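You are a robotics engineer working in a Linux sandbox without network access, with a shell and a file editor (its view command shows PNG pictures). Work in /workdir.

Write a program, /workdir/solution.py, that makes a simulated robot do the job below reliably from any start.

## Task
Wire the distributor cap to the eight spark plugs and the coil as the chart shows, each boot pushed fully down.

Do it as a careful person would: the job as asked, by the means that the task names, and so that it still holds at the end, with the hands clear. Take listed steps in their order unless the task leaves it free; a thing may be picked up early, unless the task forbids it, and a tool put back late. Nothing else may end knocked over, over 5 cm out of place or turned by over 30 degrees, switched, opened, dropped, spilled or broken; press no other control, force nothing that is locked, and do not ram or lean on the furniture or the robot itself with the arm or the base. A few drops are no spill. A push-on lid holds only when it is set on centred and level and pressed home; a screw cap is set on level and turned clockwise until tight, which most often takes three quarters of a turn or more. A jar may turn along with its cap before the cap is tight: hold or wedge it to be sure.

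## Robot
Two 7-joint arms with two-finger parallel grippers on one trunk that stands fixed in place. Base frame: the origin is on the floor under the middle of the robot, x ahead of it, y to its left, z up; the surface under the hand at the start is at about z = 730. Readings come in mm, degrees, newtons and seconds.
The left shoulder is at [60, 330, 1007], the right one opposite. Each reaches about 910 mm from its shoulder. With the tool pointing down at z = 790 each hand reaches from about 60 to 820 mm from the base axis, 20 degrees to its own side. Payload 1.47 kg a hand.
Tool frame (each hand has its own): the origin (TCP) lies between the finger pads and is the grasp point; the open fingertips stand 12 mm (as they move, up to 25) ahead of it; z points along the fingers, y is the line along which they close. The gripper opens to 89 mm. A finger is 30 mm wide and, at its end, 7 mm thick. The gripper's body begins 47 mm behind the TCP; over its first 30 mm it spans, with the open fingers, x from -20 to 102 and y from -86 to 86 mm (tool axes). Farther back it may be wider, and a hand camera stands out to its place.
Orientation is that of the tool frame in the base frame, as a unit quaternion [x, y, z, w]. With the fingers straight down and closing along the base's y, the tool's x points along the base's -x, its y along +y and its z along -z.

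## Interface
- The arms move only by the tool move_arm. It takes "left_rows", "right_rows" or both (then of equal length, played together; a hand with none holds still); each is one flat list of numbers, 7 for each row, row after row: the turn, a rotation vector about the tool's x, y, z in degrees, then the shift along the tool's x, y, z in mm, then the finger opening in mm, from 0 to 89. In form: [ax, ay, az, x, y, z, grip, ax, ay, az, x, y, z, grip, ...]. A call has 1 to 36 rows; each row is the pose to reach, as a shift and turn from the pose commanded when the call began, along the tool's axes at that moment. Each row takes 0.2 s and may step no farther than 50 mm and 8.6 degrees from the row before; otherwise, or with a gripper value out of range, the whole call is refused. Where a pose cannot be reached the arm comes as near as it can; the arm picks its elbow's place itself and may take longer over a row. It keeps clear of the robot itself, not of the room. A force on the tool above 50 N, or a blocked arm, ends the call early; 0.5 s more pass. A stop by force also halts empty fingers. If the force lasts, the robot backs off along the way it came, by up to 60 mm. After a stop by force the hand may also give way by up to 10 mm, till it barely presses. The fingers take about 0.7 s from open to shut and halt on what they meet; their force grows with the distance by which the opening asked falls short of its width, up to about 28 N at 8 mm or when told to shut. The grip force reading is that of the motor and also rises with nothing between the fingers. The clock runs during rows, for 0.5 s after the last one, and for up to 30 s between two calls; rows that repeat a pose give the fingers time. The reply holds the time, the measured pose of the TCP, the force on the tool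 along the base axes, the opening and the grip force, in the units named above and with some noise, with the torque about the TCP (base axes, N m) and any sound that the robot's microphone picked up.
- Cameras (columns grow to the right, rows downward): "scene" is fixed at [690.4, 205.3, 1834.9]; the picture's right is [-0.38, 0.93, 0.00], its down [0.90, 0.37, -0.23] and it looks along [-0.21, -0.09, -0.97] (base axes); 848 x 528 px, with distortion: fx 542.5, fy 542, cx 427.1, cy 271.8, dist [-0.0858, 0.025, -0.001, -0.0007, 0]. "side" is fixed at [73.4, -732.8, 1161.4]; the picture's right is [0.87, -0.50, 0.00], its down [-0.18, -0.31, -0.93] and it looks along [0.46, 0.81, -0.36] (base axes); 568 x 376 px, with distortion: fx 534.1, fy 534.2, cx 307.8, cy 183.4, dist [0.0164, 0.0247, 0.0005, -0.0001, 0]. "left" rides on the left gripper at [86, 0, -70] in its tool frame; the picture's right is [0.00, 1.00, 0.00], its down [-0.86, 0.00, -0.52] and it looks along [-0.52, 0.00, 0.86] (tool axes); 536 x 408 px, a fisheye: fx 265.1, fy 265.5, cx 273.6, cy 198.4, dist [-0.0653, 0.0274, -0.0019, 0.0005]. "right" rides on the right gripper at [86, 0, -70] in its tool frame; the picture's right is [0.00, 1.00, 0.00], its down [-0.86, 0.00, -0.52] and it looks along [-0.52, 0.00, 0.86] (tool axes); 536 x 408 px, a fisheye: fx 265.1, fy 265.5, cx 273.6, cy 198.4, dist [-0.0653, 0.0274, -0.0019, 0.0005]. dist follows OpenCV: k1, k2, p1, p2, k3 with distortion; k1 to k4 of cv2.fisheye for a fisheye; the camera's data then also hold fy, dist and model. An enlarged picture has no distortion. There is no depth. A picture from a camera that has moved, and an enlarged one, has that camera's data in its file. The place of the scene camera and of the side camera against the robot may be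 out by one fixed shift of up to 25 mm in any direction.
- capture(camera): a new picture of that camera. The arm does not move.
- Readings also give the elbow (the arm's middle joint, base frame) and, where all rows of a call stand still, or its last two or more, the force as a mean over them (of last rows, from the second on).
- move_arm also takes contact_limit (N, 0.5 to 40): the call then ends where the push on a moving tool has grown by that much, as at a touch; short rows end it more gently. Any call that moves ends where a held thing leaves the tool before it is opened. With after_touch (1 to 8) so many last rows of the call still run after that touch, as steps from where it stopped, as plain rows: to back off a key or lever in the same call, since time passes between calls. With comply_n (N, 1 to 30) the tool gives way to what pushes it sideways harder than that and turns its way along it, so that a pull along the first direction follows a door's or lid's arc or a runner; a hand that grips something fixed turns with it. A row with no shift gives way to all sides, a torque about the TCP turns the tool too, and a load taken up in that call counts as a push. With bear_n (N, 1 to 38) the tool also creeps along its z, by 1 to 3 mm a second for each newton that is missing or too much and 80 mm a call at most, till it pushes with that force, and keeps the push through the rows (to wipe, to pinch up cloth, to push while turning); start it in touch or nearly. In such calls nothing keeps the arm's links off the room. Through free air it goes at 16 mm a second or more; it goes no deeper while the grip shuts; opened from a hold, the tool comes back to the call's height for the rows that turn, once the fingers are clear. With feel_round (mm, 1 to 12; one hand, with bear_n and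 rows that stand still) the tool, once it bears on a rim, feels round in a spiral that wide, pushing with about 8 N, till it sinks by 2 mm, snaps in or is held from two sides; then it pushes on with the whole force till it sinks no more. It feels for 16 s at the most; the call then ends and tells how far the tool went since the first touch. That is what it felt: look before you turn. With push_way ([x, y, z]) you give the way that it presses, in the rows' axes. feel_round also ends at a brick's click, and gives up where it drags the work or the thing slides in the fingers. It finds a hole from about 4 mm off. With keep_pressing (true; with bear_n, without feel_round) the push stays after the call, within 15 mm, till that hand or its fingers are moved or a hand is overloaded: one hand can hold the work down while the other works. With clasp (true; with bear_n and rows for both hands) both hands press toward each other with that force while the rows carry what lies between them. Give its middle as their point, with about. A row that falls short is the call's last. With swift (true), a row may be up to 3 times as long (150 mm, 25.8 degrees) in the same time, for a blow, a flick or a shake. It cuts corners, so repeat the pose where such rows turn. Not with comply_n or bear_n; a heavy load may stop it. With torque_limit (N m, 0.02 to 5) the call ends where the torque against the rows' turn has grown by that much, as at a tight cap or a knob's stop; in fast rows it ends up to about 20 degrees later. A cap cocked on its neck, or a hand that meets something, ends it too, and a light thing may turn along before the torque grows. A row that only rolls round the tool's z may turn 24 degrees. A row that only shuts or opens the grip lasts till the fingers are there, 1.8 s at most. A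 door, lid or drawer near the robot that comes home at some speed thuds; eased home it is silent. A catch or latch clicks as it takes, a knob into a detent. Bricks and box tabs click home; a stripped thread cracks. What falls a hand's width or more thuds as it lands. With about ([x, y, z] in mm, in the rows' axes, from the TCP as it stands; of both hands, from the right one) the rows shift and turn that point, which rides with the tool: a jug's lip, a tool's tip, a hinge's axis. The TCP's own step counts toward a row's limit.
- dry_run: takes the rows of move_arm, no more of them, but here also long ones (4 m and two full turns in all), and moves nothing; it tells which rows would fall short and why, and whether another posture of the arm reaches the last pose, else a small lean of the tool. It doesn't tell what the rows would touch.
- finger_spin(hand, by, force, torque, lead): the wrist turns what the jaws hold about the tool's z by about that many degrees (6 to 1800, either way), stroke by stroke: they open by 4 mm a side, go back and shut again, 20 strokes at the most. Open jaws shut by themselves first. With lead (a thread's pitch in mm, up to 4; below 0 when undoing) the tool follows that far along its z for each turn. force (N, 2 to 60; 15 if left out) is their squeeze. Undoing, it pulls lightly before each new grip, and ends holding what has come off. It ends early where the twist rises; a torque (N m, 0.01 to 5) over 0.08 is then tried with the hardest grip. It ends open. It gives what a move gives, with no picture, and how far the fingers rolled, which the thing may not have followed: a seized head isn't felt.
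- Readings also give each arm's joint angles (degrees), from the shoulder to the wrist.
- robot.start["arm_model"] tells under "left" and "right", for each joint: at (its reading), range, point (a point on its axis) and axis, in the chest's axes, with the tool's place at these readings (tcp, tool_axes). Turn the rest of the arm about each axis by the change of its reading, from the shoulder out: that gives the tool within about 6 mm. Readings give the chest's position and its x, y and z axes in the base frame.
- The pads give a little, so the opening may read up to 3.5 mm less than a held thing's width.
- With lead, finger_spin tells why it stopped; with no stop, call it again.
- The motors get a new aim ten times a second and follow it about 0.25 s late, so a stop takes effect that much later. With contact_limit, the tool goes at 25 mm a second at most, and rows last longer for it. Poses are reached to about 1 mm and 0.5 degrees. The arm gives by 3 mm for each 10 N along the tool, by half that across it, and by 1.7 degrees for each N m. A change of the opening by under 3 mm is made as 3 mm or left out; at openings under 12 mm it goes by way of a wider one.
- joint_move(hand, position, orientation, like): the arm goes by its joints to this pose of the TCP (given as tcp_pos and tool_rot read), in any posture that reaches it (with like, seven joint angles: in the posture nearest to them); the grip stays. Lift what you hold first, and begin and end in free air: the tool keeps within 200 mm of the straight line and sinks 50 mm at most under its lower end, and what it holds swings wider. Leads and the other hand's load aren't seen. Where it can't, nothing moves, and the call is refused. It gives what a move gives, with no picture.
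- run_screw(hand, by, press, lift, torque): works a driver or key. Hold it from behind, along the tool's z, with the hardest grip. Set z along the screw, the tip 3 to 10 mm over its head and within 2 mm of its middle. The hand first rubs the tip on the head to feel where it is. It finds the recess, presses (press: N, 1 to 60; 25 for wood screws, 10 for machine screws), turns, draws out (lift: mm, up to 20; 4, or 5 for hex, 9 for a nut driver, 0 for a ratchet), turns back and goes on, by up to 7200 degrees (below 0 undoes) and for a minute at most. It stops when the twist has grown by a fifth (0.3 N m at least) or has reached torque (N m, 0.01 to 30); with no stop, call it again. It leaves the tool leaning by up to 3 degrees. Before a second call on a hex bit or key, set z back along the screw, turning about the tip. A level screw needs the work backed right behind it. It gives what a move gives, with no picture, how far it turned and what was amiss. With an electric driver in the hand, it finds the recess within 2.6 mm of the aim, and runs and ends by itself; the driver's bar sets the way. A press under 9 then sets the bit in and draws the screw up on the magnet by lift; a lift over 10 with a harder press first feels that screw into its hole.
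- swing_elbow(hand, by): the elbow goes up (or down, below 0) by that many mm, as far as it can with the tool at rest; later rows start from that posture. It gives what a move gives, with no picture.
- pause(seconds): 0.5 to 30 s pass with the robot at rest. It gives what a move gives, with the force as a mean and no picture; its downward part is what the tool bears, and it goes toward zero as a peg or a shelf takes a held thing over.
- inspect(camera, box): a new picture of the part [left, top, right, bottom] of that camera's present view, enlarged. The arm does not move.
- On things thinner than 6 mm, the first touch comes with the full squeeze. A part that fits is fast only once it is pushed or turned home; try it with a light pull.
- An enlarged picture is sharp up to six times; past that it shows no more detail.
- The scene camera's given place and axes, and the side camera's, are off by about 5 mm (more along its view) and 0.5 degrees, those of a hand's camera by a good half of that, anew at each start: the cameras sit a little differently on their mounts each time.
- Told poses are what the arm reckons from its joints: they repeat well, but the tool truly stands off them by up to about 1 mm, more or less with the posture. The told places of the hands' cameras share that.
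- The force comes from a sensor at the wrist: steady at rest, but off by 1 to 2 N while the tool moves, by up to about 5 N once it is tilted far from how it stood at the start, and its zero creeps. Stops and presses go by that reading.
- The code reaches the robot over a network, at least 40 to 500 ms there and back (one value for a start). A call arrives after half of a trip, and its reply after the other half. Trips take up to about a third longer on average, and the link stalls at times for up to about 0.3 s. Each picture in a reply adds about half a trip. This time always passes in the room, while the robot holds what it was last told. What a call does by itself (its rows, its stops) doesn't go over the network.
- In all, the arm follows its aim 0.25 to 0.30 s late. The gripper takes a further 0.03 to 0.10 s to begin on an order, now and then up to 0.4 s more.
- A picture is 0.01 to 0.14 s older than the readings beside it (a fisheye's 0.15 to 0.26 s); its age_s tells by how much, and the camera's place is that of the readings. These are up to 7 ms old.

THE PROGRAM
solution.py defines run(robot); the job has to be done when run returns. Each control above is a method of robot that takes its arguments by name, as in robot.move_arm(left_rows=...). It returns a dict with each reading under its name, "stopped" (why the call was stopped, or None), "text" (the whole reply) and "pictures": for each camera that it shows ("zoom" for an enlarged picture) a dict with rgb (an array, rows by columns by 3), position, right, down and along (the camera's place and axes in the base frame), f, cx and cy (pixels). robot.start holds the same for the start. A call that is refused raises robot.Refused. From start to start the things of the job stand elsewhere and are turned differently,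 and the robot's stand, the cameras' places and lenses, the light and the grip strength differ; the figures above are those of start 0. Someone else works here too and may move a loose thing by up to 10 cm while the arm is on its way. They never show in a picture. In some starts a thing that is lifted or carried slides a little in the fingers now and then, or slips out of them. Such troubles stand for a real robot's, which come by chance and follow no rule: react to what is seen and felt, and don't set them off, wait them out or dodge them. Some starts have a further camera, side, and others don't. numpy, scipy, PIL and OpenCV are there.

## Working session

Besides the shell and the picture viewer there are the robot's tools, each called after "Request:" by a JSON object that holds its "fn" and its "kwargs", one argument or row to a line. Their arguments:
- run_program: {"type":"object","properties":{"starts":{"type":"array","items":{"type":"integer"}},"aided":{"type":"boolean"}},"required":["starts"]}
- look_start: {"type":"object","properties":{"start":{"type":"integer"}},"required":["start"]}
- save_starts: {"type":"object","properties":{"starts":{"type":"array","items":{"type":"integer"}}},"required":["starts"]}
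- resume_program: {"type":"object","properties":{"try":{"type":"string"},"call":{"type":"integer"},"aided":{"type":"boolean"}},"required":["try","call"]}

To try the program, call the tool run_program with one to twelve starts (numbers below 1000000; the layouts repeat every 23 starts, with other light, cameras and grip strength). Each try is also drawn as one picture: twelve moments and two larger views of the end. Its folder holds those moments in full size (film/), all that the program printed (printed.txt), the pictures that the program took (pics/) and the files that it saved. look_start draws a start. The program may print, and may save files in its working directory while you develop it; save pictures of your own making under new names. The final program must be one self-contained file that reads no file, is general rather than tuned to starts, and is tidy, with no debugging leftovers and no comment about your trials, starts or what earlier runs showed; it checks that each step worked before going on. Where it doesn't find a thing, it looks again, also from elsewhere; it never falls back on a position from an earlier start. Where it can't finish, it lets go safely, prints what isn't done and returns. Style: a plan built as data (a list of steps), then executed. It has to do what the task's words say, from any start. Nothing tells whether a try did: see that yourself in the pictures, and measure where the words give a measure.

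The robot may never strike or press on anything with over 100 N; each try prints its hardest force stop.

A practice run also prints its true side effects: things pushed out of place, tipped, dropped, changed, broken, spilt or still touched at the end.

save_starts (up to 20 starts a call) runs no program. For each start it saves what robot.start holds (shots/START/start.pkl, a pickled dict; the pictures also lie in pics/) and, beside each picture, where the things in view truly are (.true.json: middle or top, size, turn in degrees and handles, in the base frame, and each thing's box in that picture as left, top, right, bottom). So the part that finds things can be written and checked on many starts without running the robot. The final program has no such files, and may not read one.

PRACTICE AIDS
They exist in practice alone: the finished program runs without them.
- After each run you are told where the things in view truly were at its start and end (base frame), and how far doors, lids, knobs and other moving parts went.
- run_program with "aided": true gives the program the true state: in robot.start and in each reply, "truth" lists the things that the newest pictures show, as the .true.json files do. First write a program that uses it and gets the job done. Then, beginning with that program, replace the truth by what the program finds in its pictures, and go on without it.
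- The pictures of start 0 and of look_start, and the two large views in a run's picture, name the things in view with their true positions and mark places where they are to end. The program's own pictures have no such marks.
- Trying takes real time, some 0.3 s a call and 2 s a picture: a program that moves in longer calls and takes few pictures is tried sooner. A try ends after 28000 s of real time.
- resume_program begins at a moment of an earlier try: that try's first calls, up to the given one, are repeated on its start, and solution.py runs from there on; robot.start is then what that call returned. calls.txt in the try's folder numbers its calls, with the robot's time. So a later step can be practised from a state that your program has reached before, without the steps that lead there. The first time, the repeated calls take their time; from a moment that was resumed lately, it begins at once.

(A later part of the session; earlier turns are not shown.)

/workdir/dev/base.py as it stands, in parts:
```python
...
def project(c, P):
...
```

View /workdir/v/a.png

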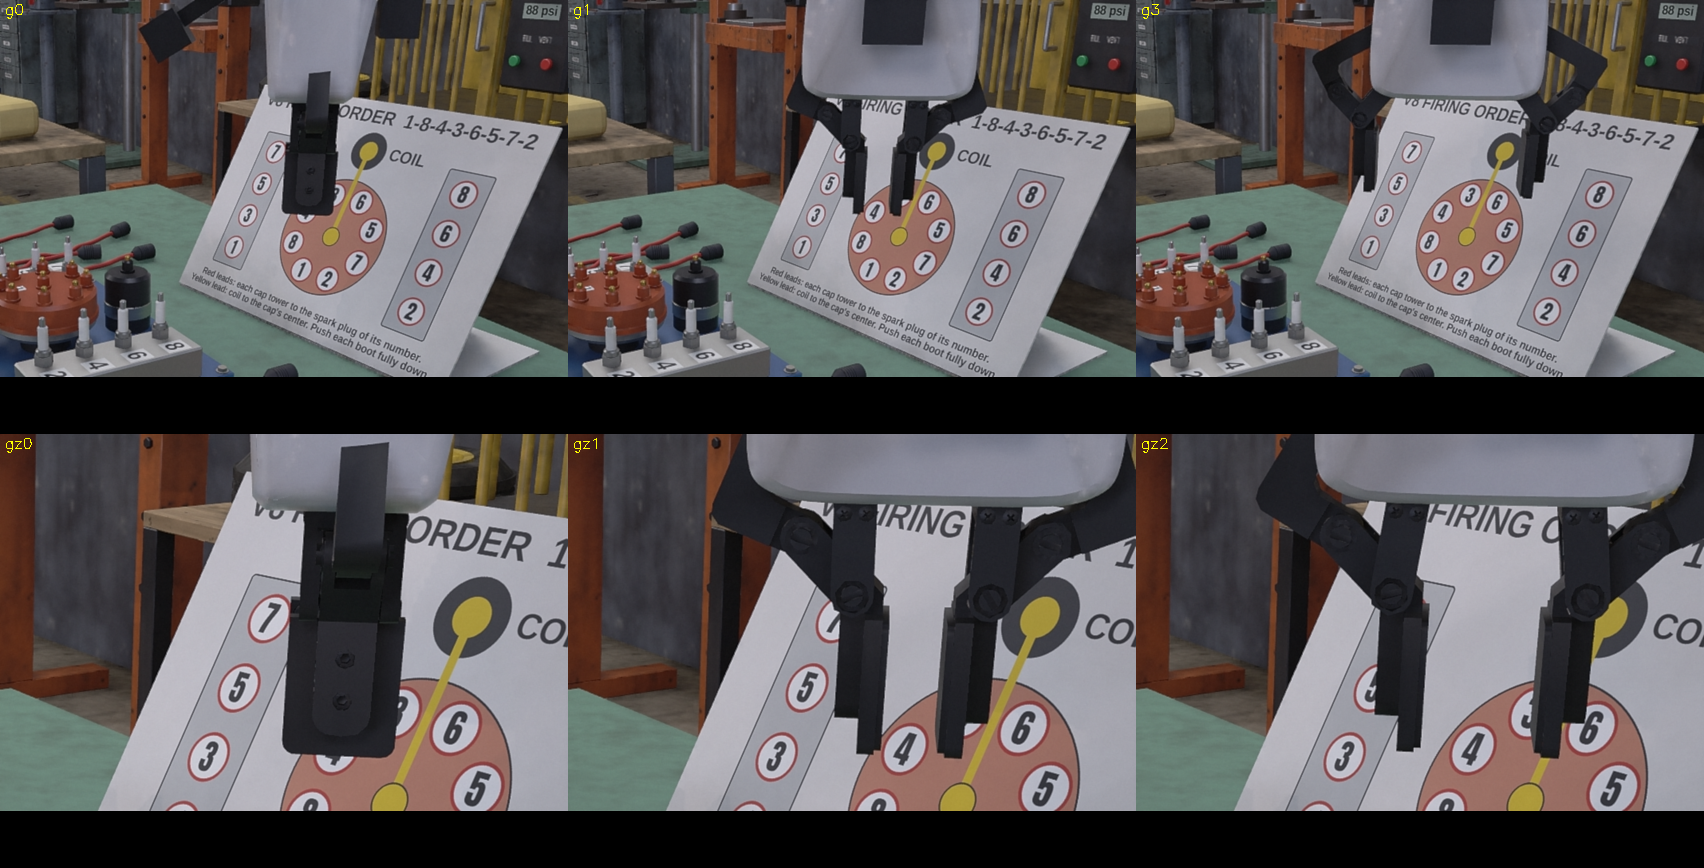

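```bash
cd /workdir; ls; ls dev src runs; cat src/p1_geometry.py; cat dev/base.py; cat dev/kin.py
```

```text
dev
pics
runs
shots
solution.py
src
start0
v
dev:
base.py
e1.py
e2.py
e3.py
e4.py
e5.py
e6.py
he004.pkl
kin.py
mont.py
t1.py
t2.py
t3.py
t4.py
t5.py

runs:
003_start0
004_start0
005_start0
006_start0
007_start0
008_start10
008_start19
008_start2
008_start5
009_start0

src:
p1_geometry.py
"""Wires a V8 distributor cap to its eight spark plugs and the coil, with two arms."""
from dataclasses import dataclass
from itertools import product

import cv2
import numpy as np
from scipy.optimize import least_squares
from scipy.spatial.transform import Rotation

# ---------------------------------------------------------------- geometry (mm, degrees)

UP = np.array([0.0, 0.0, 1.0])
FINGERS_DOWN = np.diag([-1.0, 1.0, -1.0])


class Trouble(Exception):
    """A step did not work; the message says what was seen or felt."""


def vec(*values):
    return np.array(values, float)


def unit(v):
    return v / np.maximum(np.linalg.norm(v, axis=-1, keepdims=True), 1e-9)


def length(v):
    return np.linalg.norm(v, axis=-1)


def square_to(v, axis):
    """The unit part of v that is square to axis."""
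    return unit(v - axis * np.sum(v * axis, axis=-1, keepdims=True))


def angle_between(a, b):
    return float(np.degrees(np.arccos(np.clip(unit(a) @ unit(b), -1, 1))))


def turn(axis, degrees):
    return Rotation.from_rotvec(np.asarray(axis, float) * degrees, degrees=True).as_matrix()


def turn_vector(matrix):
    return Rotation.from_matrix(matrix).as_rotvec(degrees=True)


def heading(degrees):
    return vec(np.cos(np.radians(degrees)), np.sin(np.radians(degrees)), 0)


def attitude(yaw, tilt):
    """Fingers down, tipped away from the camera's side by tilt; at yaw 0 the camera is on the robot's side."""
    return turn(UP, yaw) @ turn((0, 1, 0), -tilt) @ FINGERS_DOWN


@dataclass
class Pose:
    p: np.ndarray
    R: np.ndarray

    def out(self, local):
        return np.asarray(local, float) @ self.R.T + self.p

    def into(self, points):
        return (np.asarray(points, float) - self.p) @ self.R

    def moved(self, shift):
        return Pose(self.p + shift, self.R)

    def backed(self, distance):
        return self.moved(-distance * self.R[:, 2])

    def toward(self, other, share):
        return Pose(self.p + share * (other.p - self.p), self.R @ turn(turn_vector(self.R.T @ other.R), share))

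    def gap(self, other):
        return float(length(other.p - self.p)), float(length(turn_vector(self.R.T @ other.R)))

import time, pickle
import numpy as np, cv2
from scipy.spatial.transform import Rotation as Rot
np.set_printoptions(precision=2, suppress=True, linewidth=160)
DOWN = np.diag([-1., 1., -1.])
def rz(d): return Rot.from_euler('z', d, degrees=True).as_matrix()
def ry(d): return Rot.from_euler('y', d, degrees=True).as_matrix()
def rx(d): return Rot.from_euler('x', d, degrees=True).as_matrix()
class Dev:
    def __init__(s, robot):
        s.r = robot; s.last = robot.start; s.grip = {h: robot.start[h+'_gripper_width'] for h in ('left','right')}; s.log=[]
    def pose(s, h):
        return np.array(s.last[h+'_tcp_pos'], float), Rot.from_quat(s.last[h+'_tool_rot']).as_matrix()
    def rows(s, h, p, R, g=None, step=40, turn=7):
        p0, R0 = s.pose(h)
        g = s.grip[h] if g is None else g
        d = R0.T @ (np.array(p, float) - p0); w = Rot.from_matrix(R0.T @ R).as_rotvec(degrees=True)
        n = int(max(1, np.ceil(np.linalg.norm(d)/step), np.ceil(np.linalg.norm(w)/turn)))
        return [float(v) for i in range(1, n+1) for v in (*(w*i/n), *(d*i/n), min(89,g))]
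    def go(s, h, p, R, g=None, step=40, turn=7, **kw):
        while True:
            rows = s.rows(h, p, R, g, step, turn)
            t=time.time()
            s.last = s.r.move_arm(**{h+'_rows': rows[:36*7]}, **kw)
            if len(rows) <= 36*7 or s.last['stopped']: break
        if g is not None: s.grip[h] = g
        q, Q = s.pose(h)
        print('go', h, np.array(p), '->', q, 'rot err %.2f' % np.degrees(Rot.from_matrix(Q.T@R).magnitude()), 't', s.last['time'], 'F', s.last[h+'_wrist_force'], 'w', s.last[h+'_gripper_width'], s.last[h+'_grasp_force'], s.last['stopped'], 'real %.1f'%(time.time()-t), list(s.last.get('pictures',{})), flush=True)
        if s.last['stopped'] and 'as much as was asked' not in s.last['stopped']: raise RuntimeError(s.last['stopped'])
        return s.last
    def jm(s, h, K, p, R, seed):
        q,ok = K.ik(np.array(p,float),R,np.radians(seed),100); print('jm',np.degrees(q),ok)
        s.last = s.r.joint_move(hand=h, position=[float(x) for x in p], orientation=list(Rot.from_matrix(R).as_quat()), like=list(np.degrees(q)))
        print(s.last[h+'_joint angles'], s.last['stopped'], s.last['time'])
        if s.last['stopped']: raise RuntimeError(s.last['stopped'])
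    def keep(s, name, rep, cam):
        pic = dict(rep['pictures'][cam]); pic['state'] = {k: v for k, v in s.last.items() if k not in ('pictures','arm_model')}
        cv2.imwrite(name+'.png', np.ascontiguousarray(pic['rgb'][:, :, ::-1])); 
        pickle.dump(pic, open(name+'.pkl', 'wb')); return pic
    def cap(s, cam, name):
        return s.keep(name, s.r.capture(camera=cam), cam)
    def zoom(s, cam, box, name):
        return s.keep(name, s.r.inspect(camera=cam, box=[int(b) for b in box]), 'zoom')
def project(c, P):
    P = np.atleast_2d(P) - c['position']
    X = np.stack([P @ c['right'], P @ c['down'], P @ c['along']], 1)
    fy = c.get('fy', c['f']); d = c.get('dist')
    if c.get('model') == 'fisheye':
        r = np.hypot(X[:,0], X[:,1]); t = np.arctan2(r, X[:,2])
        k = t*(1+d[0]*t**2+d[1]*t**4+d[2]*t**6+d[3]*t**8)/np.maximum(r,1e-9)
        x, y = X[:,0]*k, X[:,1]*k
    else:
        x, y = X[:,0]/X[:,2], X[:,1]/X[:,2]
        if d is not None:
            r2 = x*x+y*y; k = 1+d[0]*r2+d[1]*r2**2+d[4]*r2**3
            x, y = x*k+2*d[2]*x*y+d[3]*(r2+2*x*x), y*k+d[2]*(r2+2*y*y)+2*d[3]*x*y
    return np.stack([c['f']*x+c['cx'], fy*y+c['cy']], 1)
def rays(c, uv):
    uv = np.atleast_2d(np.array(uv, float)); fy = c.get('fy', c['f']); d = c.get('dist')
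    x, y = (uv[:,0]-c['cx'])/c['f'], (uv[:,1]-c['cy'])/fy
    if c.get('model') == 'fisheye':
        r = np.hypot(x, y); t = r.copy()
        for _ in range(20): t = r/(1+d[0]*t**2+d[1]*t**4+d[2]*t**6+d[3]*t**8)
        k = np.sin(t)/np.maximum(r,1e-9); X = np.stack([x*k, y*k, np.cos(t)], 1)
    else:
        if d is not None:
            K = np.array([[c['f'],0,c['cx']],[0,fy,c['cy']],[0,0,1.]])
            x, y = cv2.undistortPoints(uv.reshape(-1,1,2), K, np.array(d)).reshape(-1,2).T
        X = np.stack([x, y, np.ones_like(x)], 1)
    W = X @ np.array([c['right'], c['down'], c['along']])
    return W/np.linalg.norm(W, axis=1, keepdims=True)
def onplane(c, uv, z):
    d = rays(c, uv); return c['position'] + d*((z-c['position'][2])/d[:,2])[:,None]
def boxaround(c, P, half, aspect=1.31):
    u, v = project(c, P)[0]; H,W=c['rgb'].shape[:2]
    u=np.clip(u,half*aspect,W-half*aspect); v=np.clip(v,half,H-half); return [u-half*aspect, v-half, u+half*aspect, v+half]
def unit(v): v=np.array(v,float); return v/np.linalg.norm(v)
def hold_pose(mouth, a, up, phi, n0, a0):
    """tool pose so that boot mouth is at a0 along, n0 across in the tool; up = side the camera is on"""
    a=unit(a); up=unit(np.array(up,float)-a*np.dot(up,a)); s,c=np.sin(np.radians(phi)),np.cos(np.radians(phi))
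    z=a*c-up*s; x=a*s+up*c; R=np.stack([x,np.cross(z,x),z],1)
    return np.array(mouth,float)-a*a0+up*n0, R
def skew(a): return np.array([[0,-a[2],a[1]],[a[2],0,-a[0]],[-a[1],a[0],0.]])
class Kin:
    def __init__(s, start, h):
        m = start['arm_model'][h]; c = np.array(start['chest position']); A = np.array(start['chest axes']).T
        s.at = np.radians(m['at']); s.lo, s.hi = np.radians(m['range']).T
        s.pt = np.array(m['point']) @ A.T + c; s.ax = np.array(m['axis']) @ A.T; s.ax /= np.linalg.norm(s.ax,axis=1)[:,None]
        s.p = A @ np.array(m['tcp']) + c; s.R = Rot.from_matrix(A @ np.array(m['tool_axes']).T).as_matrix()
        s.K = [skew(a) for a in s.ax]; s.K2 = [k@k for k in s.K]
    def fk(s, q):
        R = np.eye(3); t = np.zeros(3); P = np.empty((7,3)); W = np.empty((7,3)); d = q - s.at
        for i in range(7):
            P[i] = R @ s.pt[i] + t; W[i] = R @ s.ax[i]
            R = R @ (np.eye(3) + np.sin(d[i])*s.K[i] + (1-np.cos(d[i]))*s.K2[i]); t = P[i] - R @ s.pt[i]
        return R @ s.p + t, R @ s.R, P, W
    def ik(s, p, R, q, it=30):
        q = q.copy()
        for _ in range(it):
            a, B, P, W = s.fk(q)
            e = np.r_[(p-a)/300, Rot.from_matrix(R @ B.T).as_rotvec()]
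            n = np.linalg.norm(e)
            if n < 5e-4: return q, True
            if n > 0.3: e *= 0.3/n
            J = np.vstack([np.cross(W, a-P).T/300, W.T])
            q = np.clip(q + J.T @ np.linalg.solve(J@J.T + 1e-3*np.eye(6), e), s.lo, s.hi)
        return q, False
```

View /workdir/start0/pics/000_scene.png

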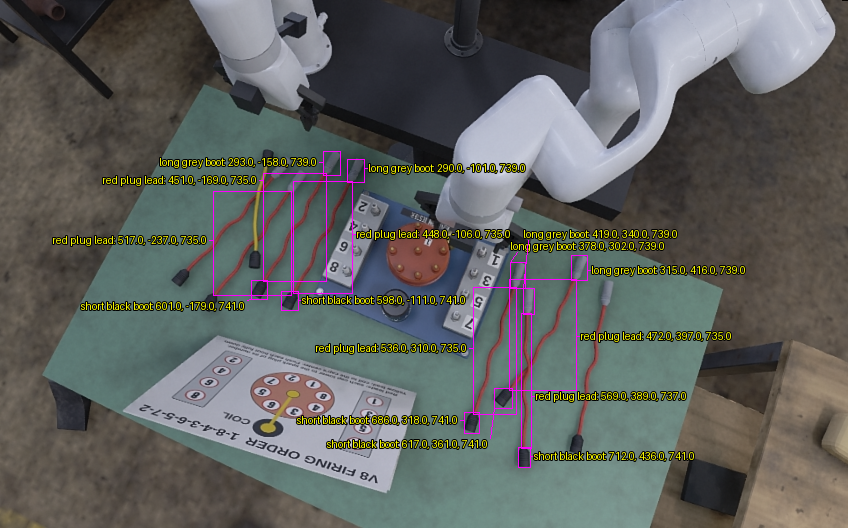

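```bash
cd /workdir; ls runs/006_start0 runs/007_start0 runs/008_start2 | head -150; cat dev/mont.py; cat dev/t3.py; cat dev/e4.py; cat dev/e5.py
```

```text
runs/006_start0:
a0.pkl
a0.png
a0z.pkl
a0z.png
a1.pkl
a1.png
a1z.pkl
a1z.png
a2.pkl
a2.png
a2z.pkl
a2z.png
a4.pkl
a4.png
a4z.pkl
a4z.png
c4.pkl
c4.png
calls.txt
film
film.png
pics
printed.txt
s1.pkl
s1.png
s1z.pkl
s1z.png
s2.pkl
s2.png
s2z.pkl
s2z.png
s3.pkl
s3.png
s4.pkl
s4.png
s4z.pkl
s4z.png
s5.pkl
s5.png
solution.py

runs/007_start0:
c3.pkl
c3.png
calls.txt
film
film.png
h0.pkl
h0.png
h0z.pkl
h0z.png
h1z.pkl
h1z.png
i0.pkl
i0.png
i0s.pkl
i0s.png
i1.pkl
i1.png
i1s.pkl
i1s.png
i2.pkl
i2.png
i2s.pkl
i2s.png
i3.pkl
i3.png
i3s.pkl
i3s.png
pics
printed.txt
solution.py

runs/008_start2:
calls.txt
film
film.png
find.pkl
find.png
left_c0.pkl
left_c0.png
left_c1.pkl
left_c1.png
left_c2.pkl
left_c2.png
left_c3.pkl
left_c3.png
left_c4.pkl
left_c4.png
left_c5.pkl
left_c5.png
left_near.pkl
left_near.png
left_near2.pkl
left_near2.png
left_sv.pkl
left_sv.png
left_svz.pkl
left_svz.png
left_w0.pkl
left_w0.png
left_w2.pkl
left_w2.png
left_w3.pkl
left_w3.png
left_w4.pkl
left_w4.png
pics
printed.txt
right_c0.pkl
right_c0.png
right_c1.pkl
right_c1.png
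right_c2.pkl
right_c2.png
right_c3.pkl
right_c3.png
right_c4.pkl
right_c4.png
right_c5.pkl
right_c5.png
right_near.pkl
right_near.png
right_near2.pkl
right_near2.png
right_sv.pkl
right_sv.png
right_svz.pkl
right_svz.png
right_w0.pkl
right_w0.png
right_w2.pkl
right_w2.png
right_w3.pkl
right_w3.png
right_w4.pkl
right_w4.png
scene.pkl
scene.png
solution.py
import sys,cv2,numpy as np,glob,os
# usage: mont.py dir cols size names...
d=sys.argv[1]; cols=int(sys.argv[2]); w,h=map(int,sys.argv[3].split('x')); ims=[]
if not os.path.isdir(d): d=sorted(glob.glob(f'/workdir/runs/{d}*'))[-1]
for n in sys.argv[4:]:
  for f in sorted(glob.glob(f'{d}/{n}.png')+glob.glob(f'{d}/{n}.jpg')):
    i=cv2.imread(f); k=min(w/i.shape[1],h/i.shape[0]); i=cv2.resize(i,None,fx=k,fy=k,interpolation=cv2.INTER_AREA if k<1 else cv2.INTER_CUBIC)
    o=np.zeros((h,w,3),np.uint8); o[:i.shape[0],:i.shape[1]]=i[:h,:w]; cv2.putText(o,os.path.basename(f)[:-4],(4,14),0,0.5,(0,255,255),1); ims.append(o)
while len(ims)%cols: ims.append(ims[0]*0)
cv2.imwrite('/workdir/v/a.png',np.vstack([np.hstack(ims[i:i+cols]) for i in range(0,len(ims),cols)]))
exec(open('/workdir/dev/base.py').read())
from scipy.optimize import least_squares
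def L(n): return pickle.load(open(f'/workdir/runs/004_start0/{n}.pkl','rb'))
def ring(x,y,z,yaw,r):
    a=np.radians(yaw+22.5+45*np.arange(8)); return np.vstack([np.c_[x+r*np.cos(a),y+r*np.sin(a),np.full(8,z)],[x,y,z]])
P0=ring(422.5,101.5,826,-1,48.5)
obs=[]
for k in [0,1,2,3,4,7]:
    c=L(f'v{k}c'); im=cv2.GaussianBlur(c['rgb'].astype(np.float32),(0,0),1)+3
    r,g,b=im.transpose(2,0,1); m=((g-b)/(r+g+b)>0.075)&(g>0.62*r)&(r>g*0.98)
    m=cv2.morphologyEx(m.astype(np.uint8),cv2.MORPH_OPEN,np.ones((3,3)))
    cs=[cv2.convexHull(x) for x in cv2.findContours(cv2.morphologyEx(m,cv2.MORPH_CLOSE,np.ones((5,5))),cv2.RETR_EXTERNAL,cv2.CHAIN_APPROX_NONE)[0]]
    ms=[cv2.moments(x) for x in cs]; pts=np.array([(x['m10']/x['m00'],x['m01']/x['m00']) for x in ms if 150<x['m00']<1500])
    U=project(c,P0); v=c['rgb'][:,:,::-1].copy(); cv2.drawContours(v,cs,-1,(0,255,0)); cv2.imwrite(f'v/t{k}.png',v)
    for i,u in enumerate(U):
        j=np.argmin(np.linalg.norm(pts-u,axis=1))
        if np.linalg.norm(pts[j]-u)<25: obs.append((c,i,pts[j]))
def fix(c,x):
    A=np.array([c['right'],c['down'],c['along']]); o=dict(c); o['position']=c['position']+x[:3]@A
    o['right'],o['down'],o['along']=Rot.from_rotvec(x[3:6],degrees=True).as_matrix()@A; return o
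def res(x):
    P=ring(*x[6:11]); return np.concatenate([project(fix(c,x),P[i])[0]-u for c,i,u in obs]+[x[:3]/3*0.5,x[3:6]/0.3*0.5])
s=least_squares(res,np.r_[np.zeros(6),422.5,101.5,826,-1,48.5],loss='soft_l1'); print(len(obs),s.x,np.std(s.fun)); print(np.sqrt(np.diag(np.linalg.inv(s.jac.T@s.jac))))
print(s.fun[:-6].reshape(-1,2).T)
pickle.dump(s.x,open('dev/he004.pkl','wb'))
def run(robot):
    d = Dev(robot); d.grip['right']=0
    a=np.radians(-1.54-22.5); T=np.array([422.9+48.3*np.cos(a),99.1+48.3*np.sin(a),828.])
    def at(h): return hold_pose(T+[0,0,h],[0,0,-1],[1,0,0],30,15.5,31)
    def truth(name):
        c=robot.capture(camera='side'); print([ (t['centre'],t['tilt'],t['yaw']) for t in c['truth'] if 'boot' in t['name'] and t['centre'][2]>760]); 
        c=d.keep(name+'s',c,'side'); d.zoom('side',boxaround(c,T+[0,0,10],32),name)
    d.go('right',*at(150)); d.go('right',*at(5)); d.last=robot.pause(seconds=1); print(T); truth('i0')
    c=d.cap('right','h0'); d.zoom('right',boxaround(c,T,50,1),'h0z')
    for h in [-3,-6,-9,-12,-15,-18,-21,-24,-27]:
        r=d.go('right',*at(h)); print('   h',h,'mouth z',r['right_tcp_pos'][2]-31, [k for k in r if 'sound' in k], r['text'].split('\n')[-1][:100])
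        if r['right_wrist_force'][2]>30: break
    truth('i1'); d.zoom('right',boxaround(c,T,50,1),'h1z')
    p,R=d.pose('right'); d.go('right',p,R,32); truth('i2')
    d.go('right',p-R[:,2]*80,R); d.last=robot.pause(seconds=1); truth('i3'); d.cap('scene','c3')
def run(robot):
    d = Dev(robot); K={h:Kin(robot.start,h) for h in ('left','right')}; S={'left':1,'right':-1}
    def tool(h,yaw,tilt): return rz(yaw*S[h])@ry(-tilt)@DOWN
    def look(h,at,yaw,tilt,dist):
        R=tool(h,yaw,tilt); return np.array(at,float)-dist*(R@[-0.5156,0,0.8569])-R@[86,0,-70.], R
    A=np.array
    for h in K:
        p,R=d.pose(h); d.go(h,[430,330*S[h],1100],R)
        d.jm(h,K[h],*look(h,[480,330*S[h],730],180,-31,430),[5,-20,0,130,0,40,0]); 
    for h in K:
        c=d.cap(h,h+'_sv'); d.zoom(h,[60,10,480,330],h+'_svz')
    d.cap('scene','scene')
    h='left'; d.go(h,*look(h,[470,30,730],180,-31,430)); c=d.cap(h,'find')
    xs,ys=np.meshgrid(np.arange(330,650,2.),np.arange(-200,260,2.),indexing='ij')
    uv=project(c,np.c_[xs.ravel(),ys.ravel(),np.full(xs.size,808)]).astype(np.float32).reshape(*xs.shape,2)
    r,g,b=(cv2.remap(c['rgb'],uv[...,0],uv[...,1],cv2.INTER_LINEAR).astype(float)+2).transpose(2,0,1)
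    m=cv2.morphologyEx((np.log(r/g)>0.2).astype(np.uint8),cv2.MORPH_CLOSE,np.ones((11,11))); D=cv2.distanceTransform(m,cv2.DIST_L2,5); k=D.argmax()
    C=A([xs.flat[k],ys.flat[k],826]); print('cap',C,D.max()*2)
    for h in K:
        for k,(yaw,tilt,dist) in enumerate([(180,-31,300),(180,0,190),(90,-70,260),(90,10,300),(20,28,240),(20,-31,190)]):
            p,R=look(h,C+[15,0,0],yaw,tilt,dist)
            if k==0: d.go(h,p+[0,0,60],R)
            d.go(h,p,R); print(d.last[h+'_joint angles']); d.last=robot.pause(seconds=0.5); print('   settled',d.pose(h)[0]-p)
            c=dict(robot.start['pictures'][h]); p,R=d.pose(h); c['position']=p+R@[86,0,-70.]; c['right']=R[:,1]; c['down']=R@[-0.8569,0,-0.5156]; c['along']=R@[-0.5156,0,0.8569]
            d.zoom(h,boxaround(c,C+[15,0,0],min(190,265*np.arctan(115/dist)),1),f'{h}_c{k}')
            if k in(0,2,3,4): d.zoom(h,[40,0,500,330],f'{h}_w{k}')
        d.go(h,p+[0,0,150],R); d.go(h,[430,330*S[h],1100],tool(h,90,0)); 
        d.go(h,*look(h,C+[-50,280*S[h],-90],180,-31,330)); d.zoom(h,[60,10,480,330],h+'_near')
        d.go(h,*look(h,C+[-50,280*S[h],-90],180,0,250)); d.zoom(h,[60,10,480,330],h+'_near2')
        d.go(h,[380,430*S[h],1100],tool(h,180,0))
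```

```bash
cd /workdir; python3 dev/mont.py runs/008_start2 3 536x408 left_c0 left_c1 left_c2 left_w0 left_svz left_near right_svz right_near right_near2; cp v/a.png v/b.png; python3 dev/mont.py runs/007_start0 3 536x408 h0 h0z h1z i0 i1 i3 c3 i2s i3s
```

```text
(no output)
```

View /workdir/v/b.png

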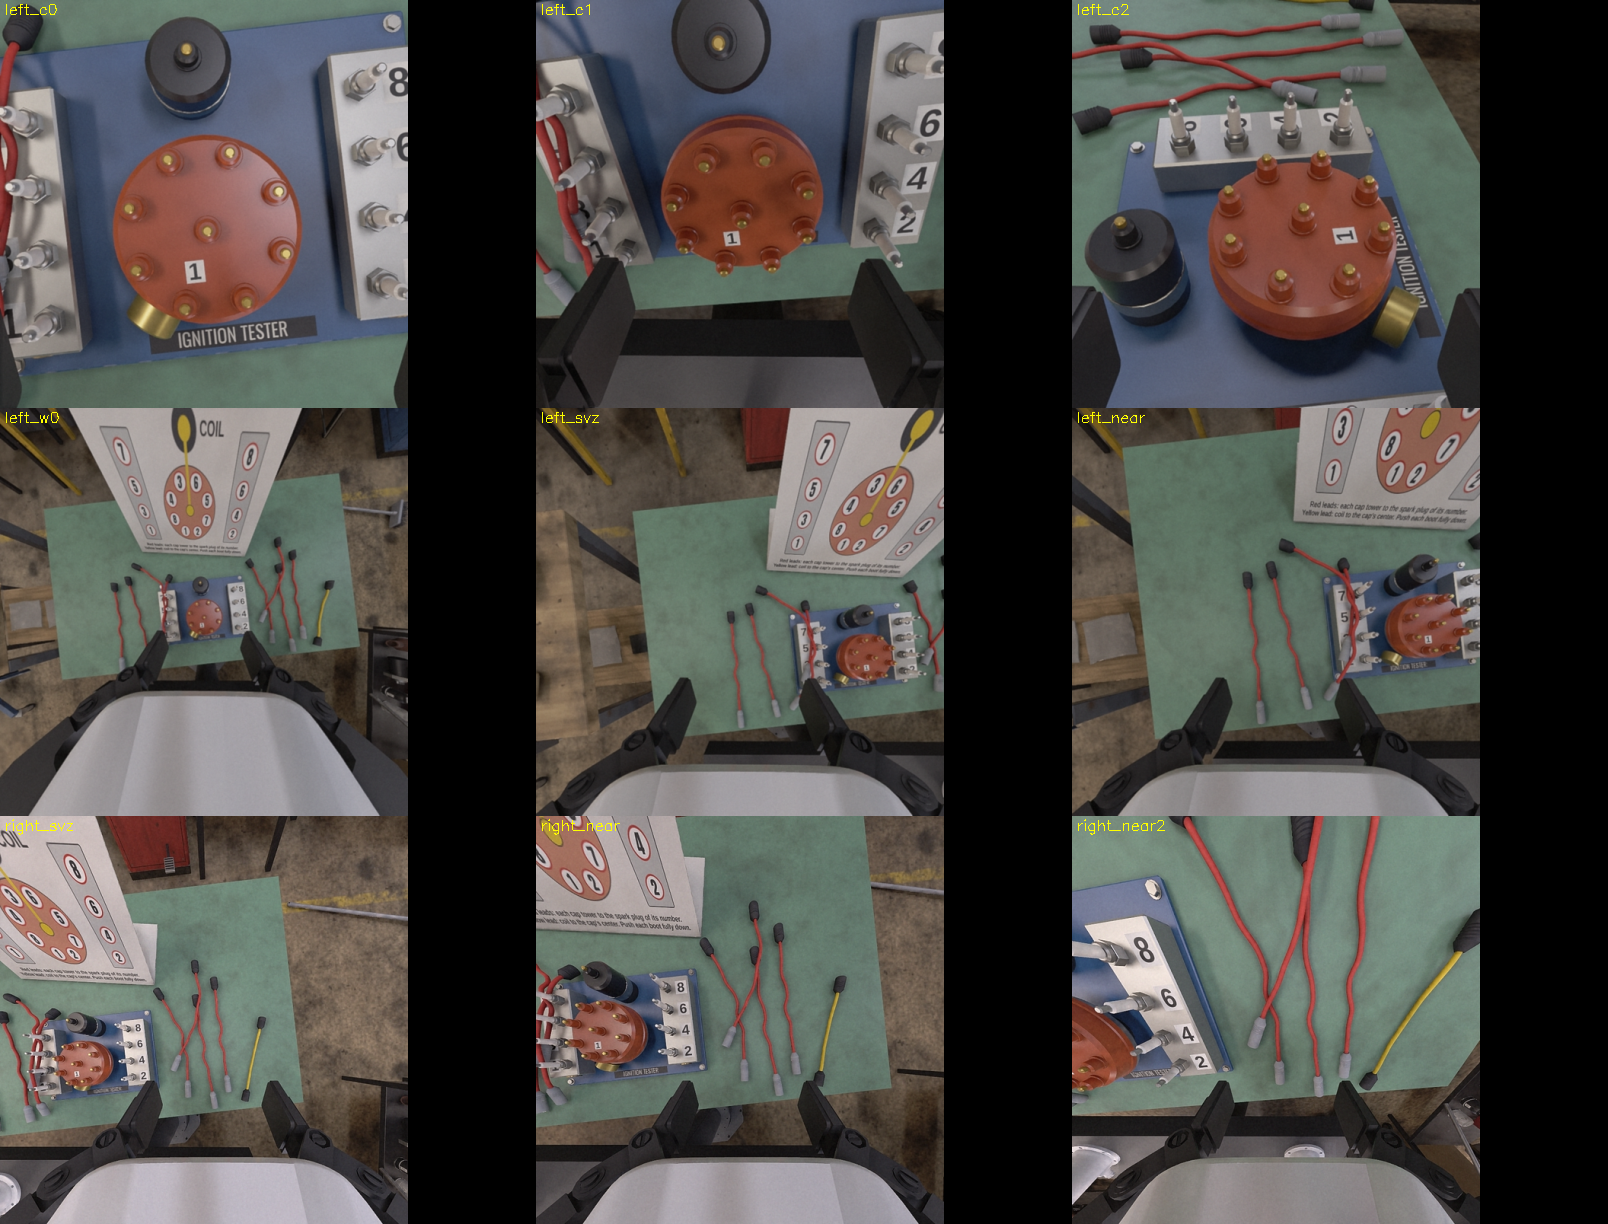

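View /workdir/v/a.png

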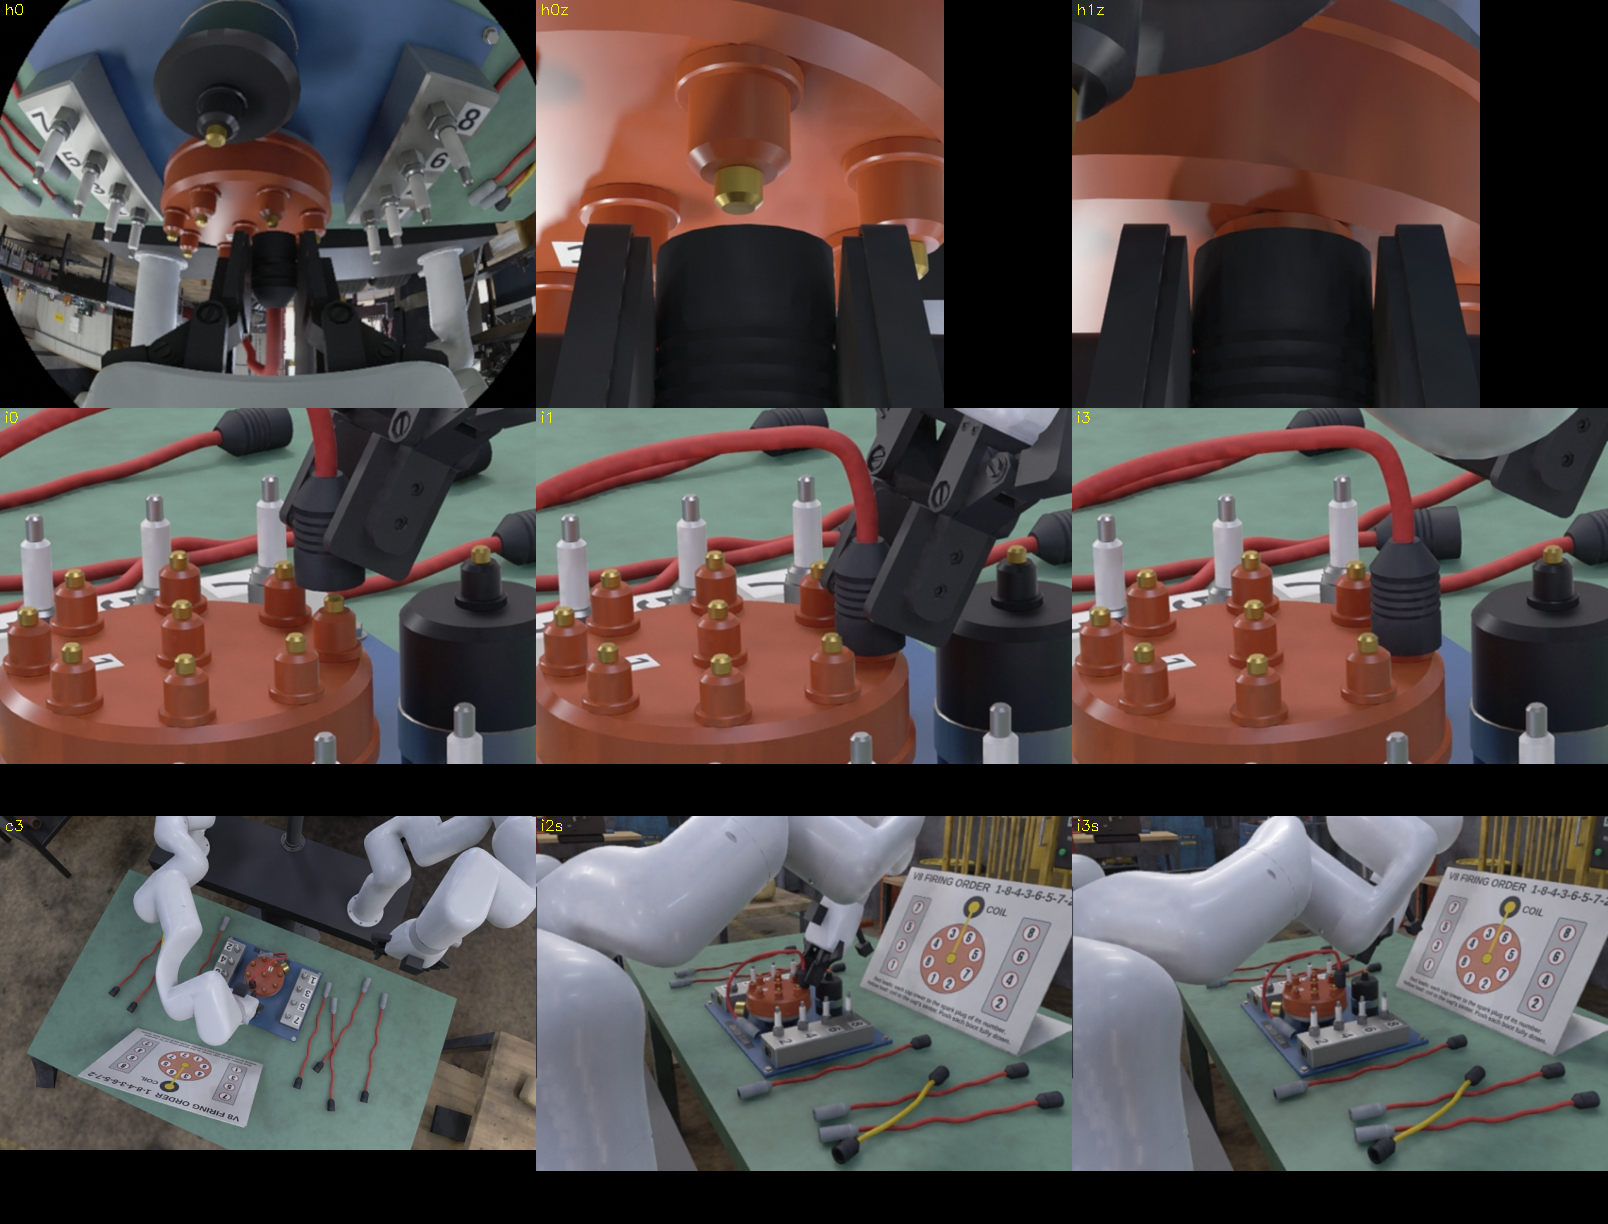

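```bash
cd /workdir; cat dev/e6.py; cat > dev/t6.py <<'E'
exec(open('/workdir/dev/base.py').read())
ims=[]
for n in ['g0','g1','g2','g3']:
    c=pickle.load(open(f'/workdir/runs/009_start0/{n}.pkl','rb')); s=c['state']; p=np.array(s['right_tcp_pos']); R=Rot.from_quat(s['right_tool_rot']).as_matrix()
    v=R.T@(np.array(c['position'])-p); print(n,v,c['rgb'].shape)
    us,zs=np.meshgrid(np.arange(-150,150,.6),np.arange(-330,50,.6))
    L=np.zeros((us.size,3)); k=0 if abs(v[1])>abs(v[0]) else 1; L[:,k]=us.ravel(); L[:,2]=zs.ravel()
    uv=project(c,p+L@R.T).astype(np.float32).reshape(*us.shape,2); im=cv2.remap(c['rgb'],uv[...,0],uv[...,1],cv2.INTER_CUBIC)[:,:,::-1].copy()
    im=(255*(im/255.)**0.6).astype(np.uint8)
    for u in range(-150,150,25): cv2.line(im,(int((u+150)/.6),0),(int((u+150)/.6),8),(0,255,255)); cv2.putText(im,str(u),(int((u+150)/.6)-10,20),0,.35,(0,255,255))
    for z in range(-325,50,25):
        cv2.putText(im,str(z),(0,int((z+330)/.6)+4),0,.35,(0,255,255))
        for u in range(-150,150,25): cv2.circle(im,(int((u+150)/.6),int((z+330)/.6)),1,(0,255,255),-1)
    ims.append(im)
cv2.imwrite('v/a.png',np.hstack(ims))
E
python3 dev/t6.py
```

```text
def run(robot):
    d = Dev(robot); K = Kin(robot.start,'right')
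    aim = {h:d.pose(h) for h in ('left','right')}
    def go(h,p,R,g=None,**kw):
        p0,R0=aim[h]; g=d.grip[h] if g is None else g; d.grip[h]=g
        dd=R0.T@(np.array(p,float)-p0); w=Rot.from_matrix(R0.T@R).as_rotvec(degrees=True)
        n=int(max(1,np.ceil(np.linalg.norm(dd)/40),np.ceil(np.linalg.norm(w)/7)))
        d.last=robot.move_arm(**{h+'_rows':[float(v) for i in range(1,n+1) for v in (*(w*i/n),*(dd*i/n),min(89,g))]},**kw)
        aim[h]=(np.array(p,float),R); q,Q=d.pose(h)
        print('go',np.array(p),'err',q-p,'rot %.2f'%np.degrees(Rot.from_matrix(Q.T@R).magnitude()),'n',n,'t',d.last['time'],'F',d.last[h+'_wrist_force'],d.last[h+'_gripper_width'],d.last['stopped'],d.last[h+'_joint angles'],[l for l in d.last['text'].split('\n') if 'heard' in l or 'short' in l])
    def rest(h,t=0.5):
        d.last=robot.pause(seconds=t); print('     rest',d.pose(h)[0]-aim[h][0], d.last[h+'_wrist_force'])
    h='right'; go('left',[400,400,1100],DOWN)
    cam=robot.start['pictures']['side']; P=np.array([420,-330,1030.]); v=unit(P-[0,0,-60]-cam['position']); az=np.degrees(np.arctan2(v[1],v[0]))
    for k,(yaw,g) in enumerate([(az-90,16),(az-180,16),(az-180,32),(az-180,89)]):
        go(h,P,rz(yaw)@DOWN,g); rest(h); rest(h)
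        d.zoom('side',boxaround(cam,P+[0,0,70],120),f'g{k}'); d.zoom('side',boxaround(cam,P+[0,0,20],55),f'gz{k}')
    for k in range(6):
        go(h,P+[10*k,50*(k%2),-30*k],rz(-130-10*k)@DOWN,10); rest(h)
    R=rz(180)@DOWN
    go(h,[480,-400,770],R); rest(h)
    for z in (760,757,755,753,751,749,747): go(h,[480,-400,z],R); rest(h)
    go(h,[480,-400,747],R,20); rest(h)
    go(h,[480,-400,780],R,20); rest(h)
g0 [  -0.5  -532.59 -130.5 ] (377, 568, 3)
g1 [-531.54   -0.43 -130.83] (377, 568, 3)
g2 [-531.54   -0.43 -130.83] (377, 568, 3)
g3 [-531.6    -0.51 -130.83] (377, 568, 3)
```

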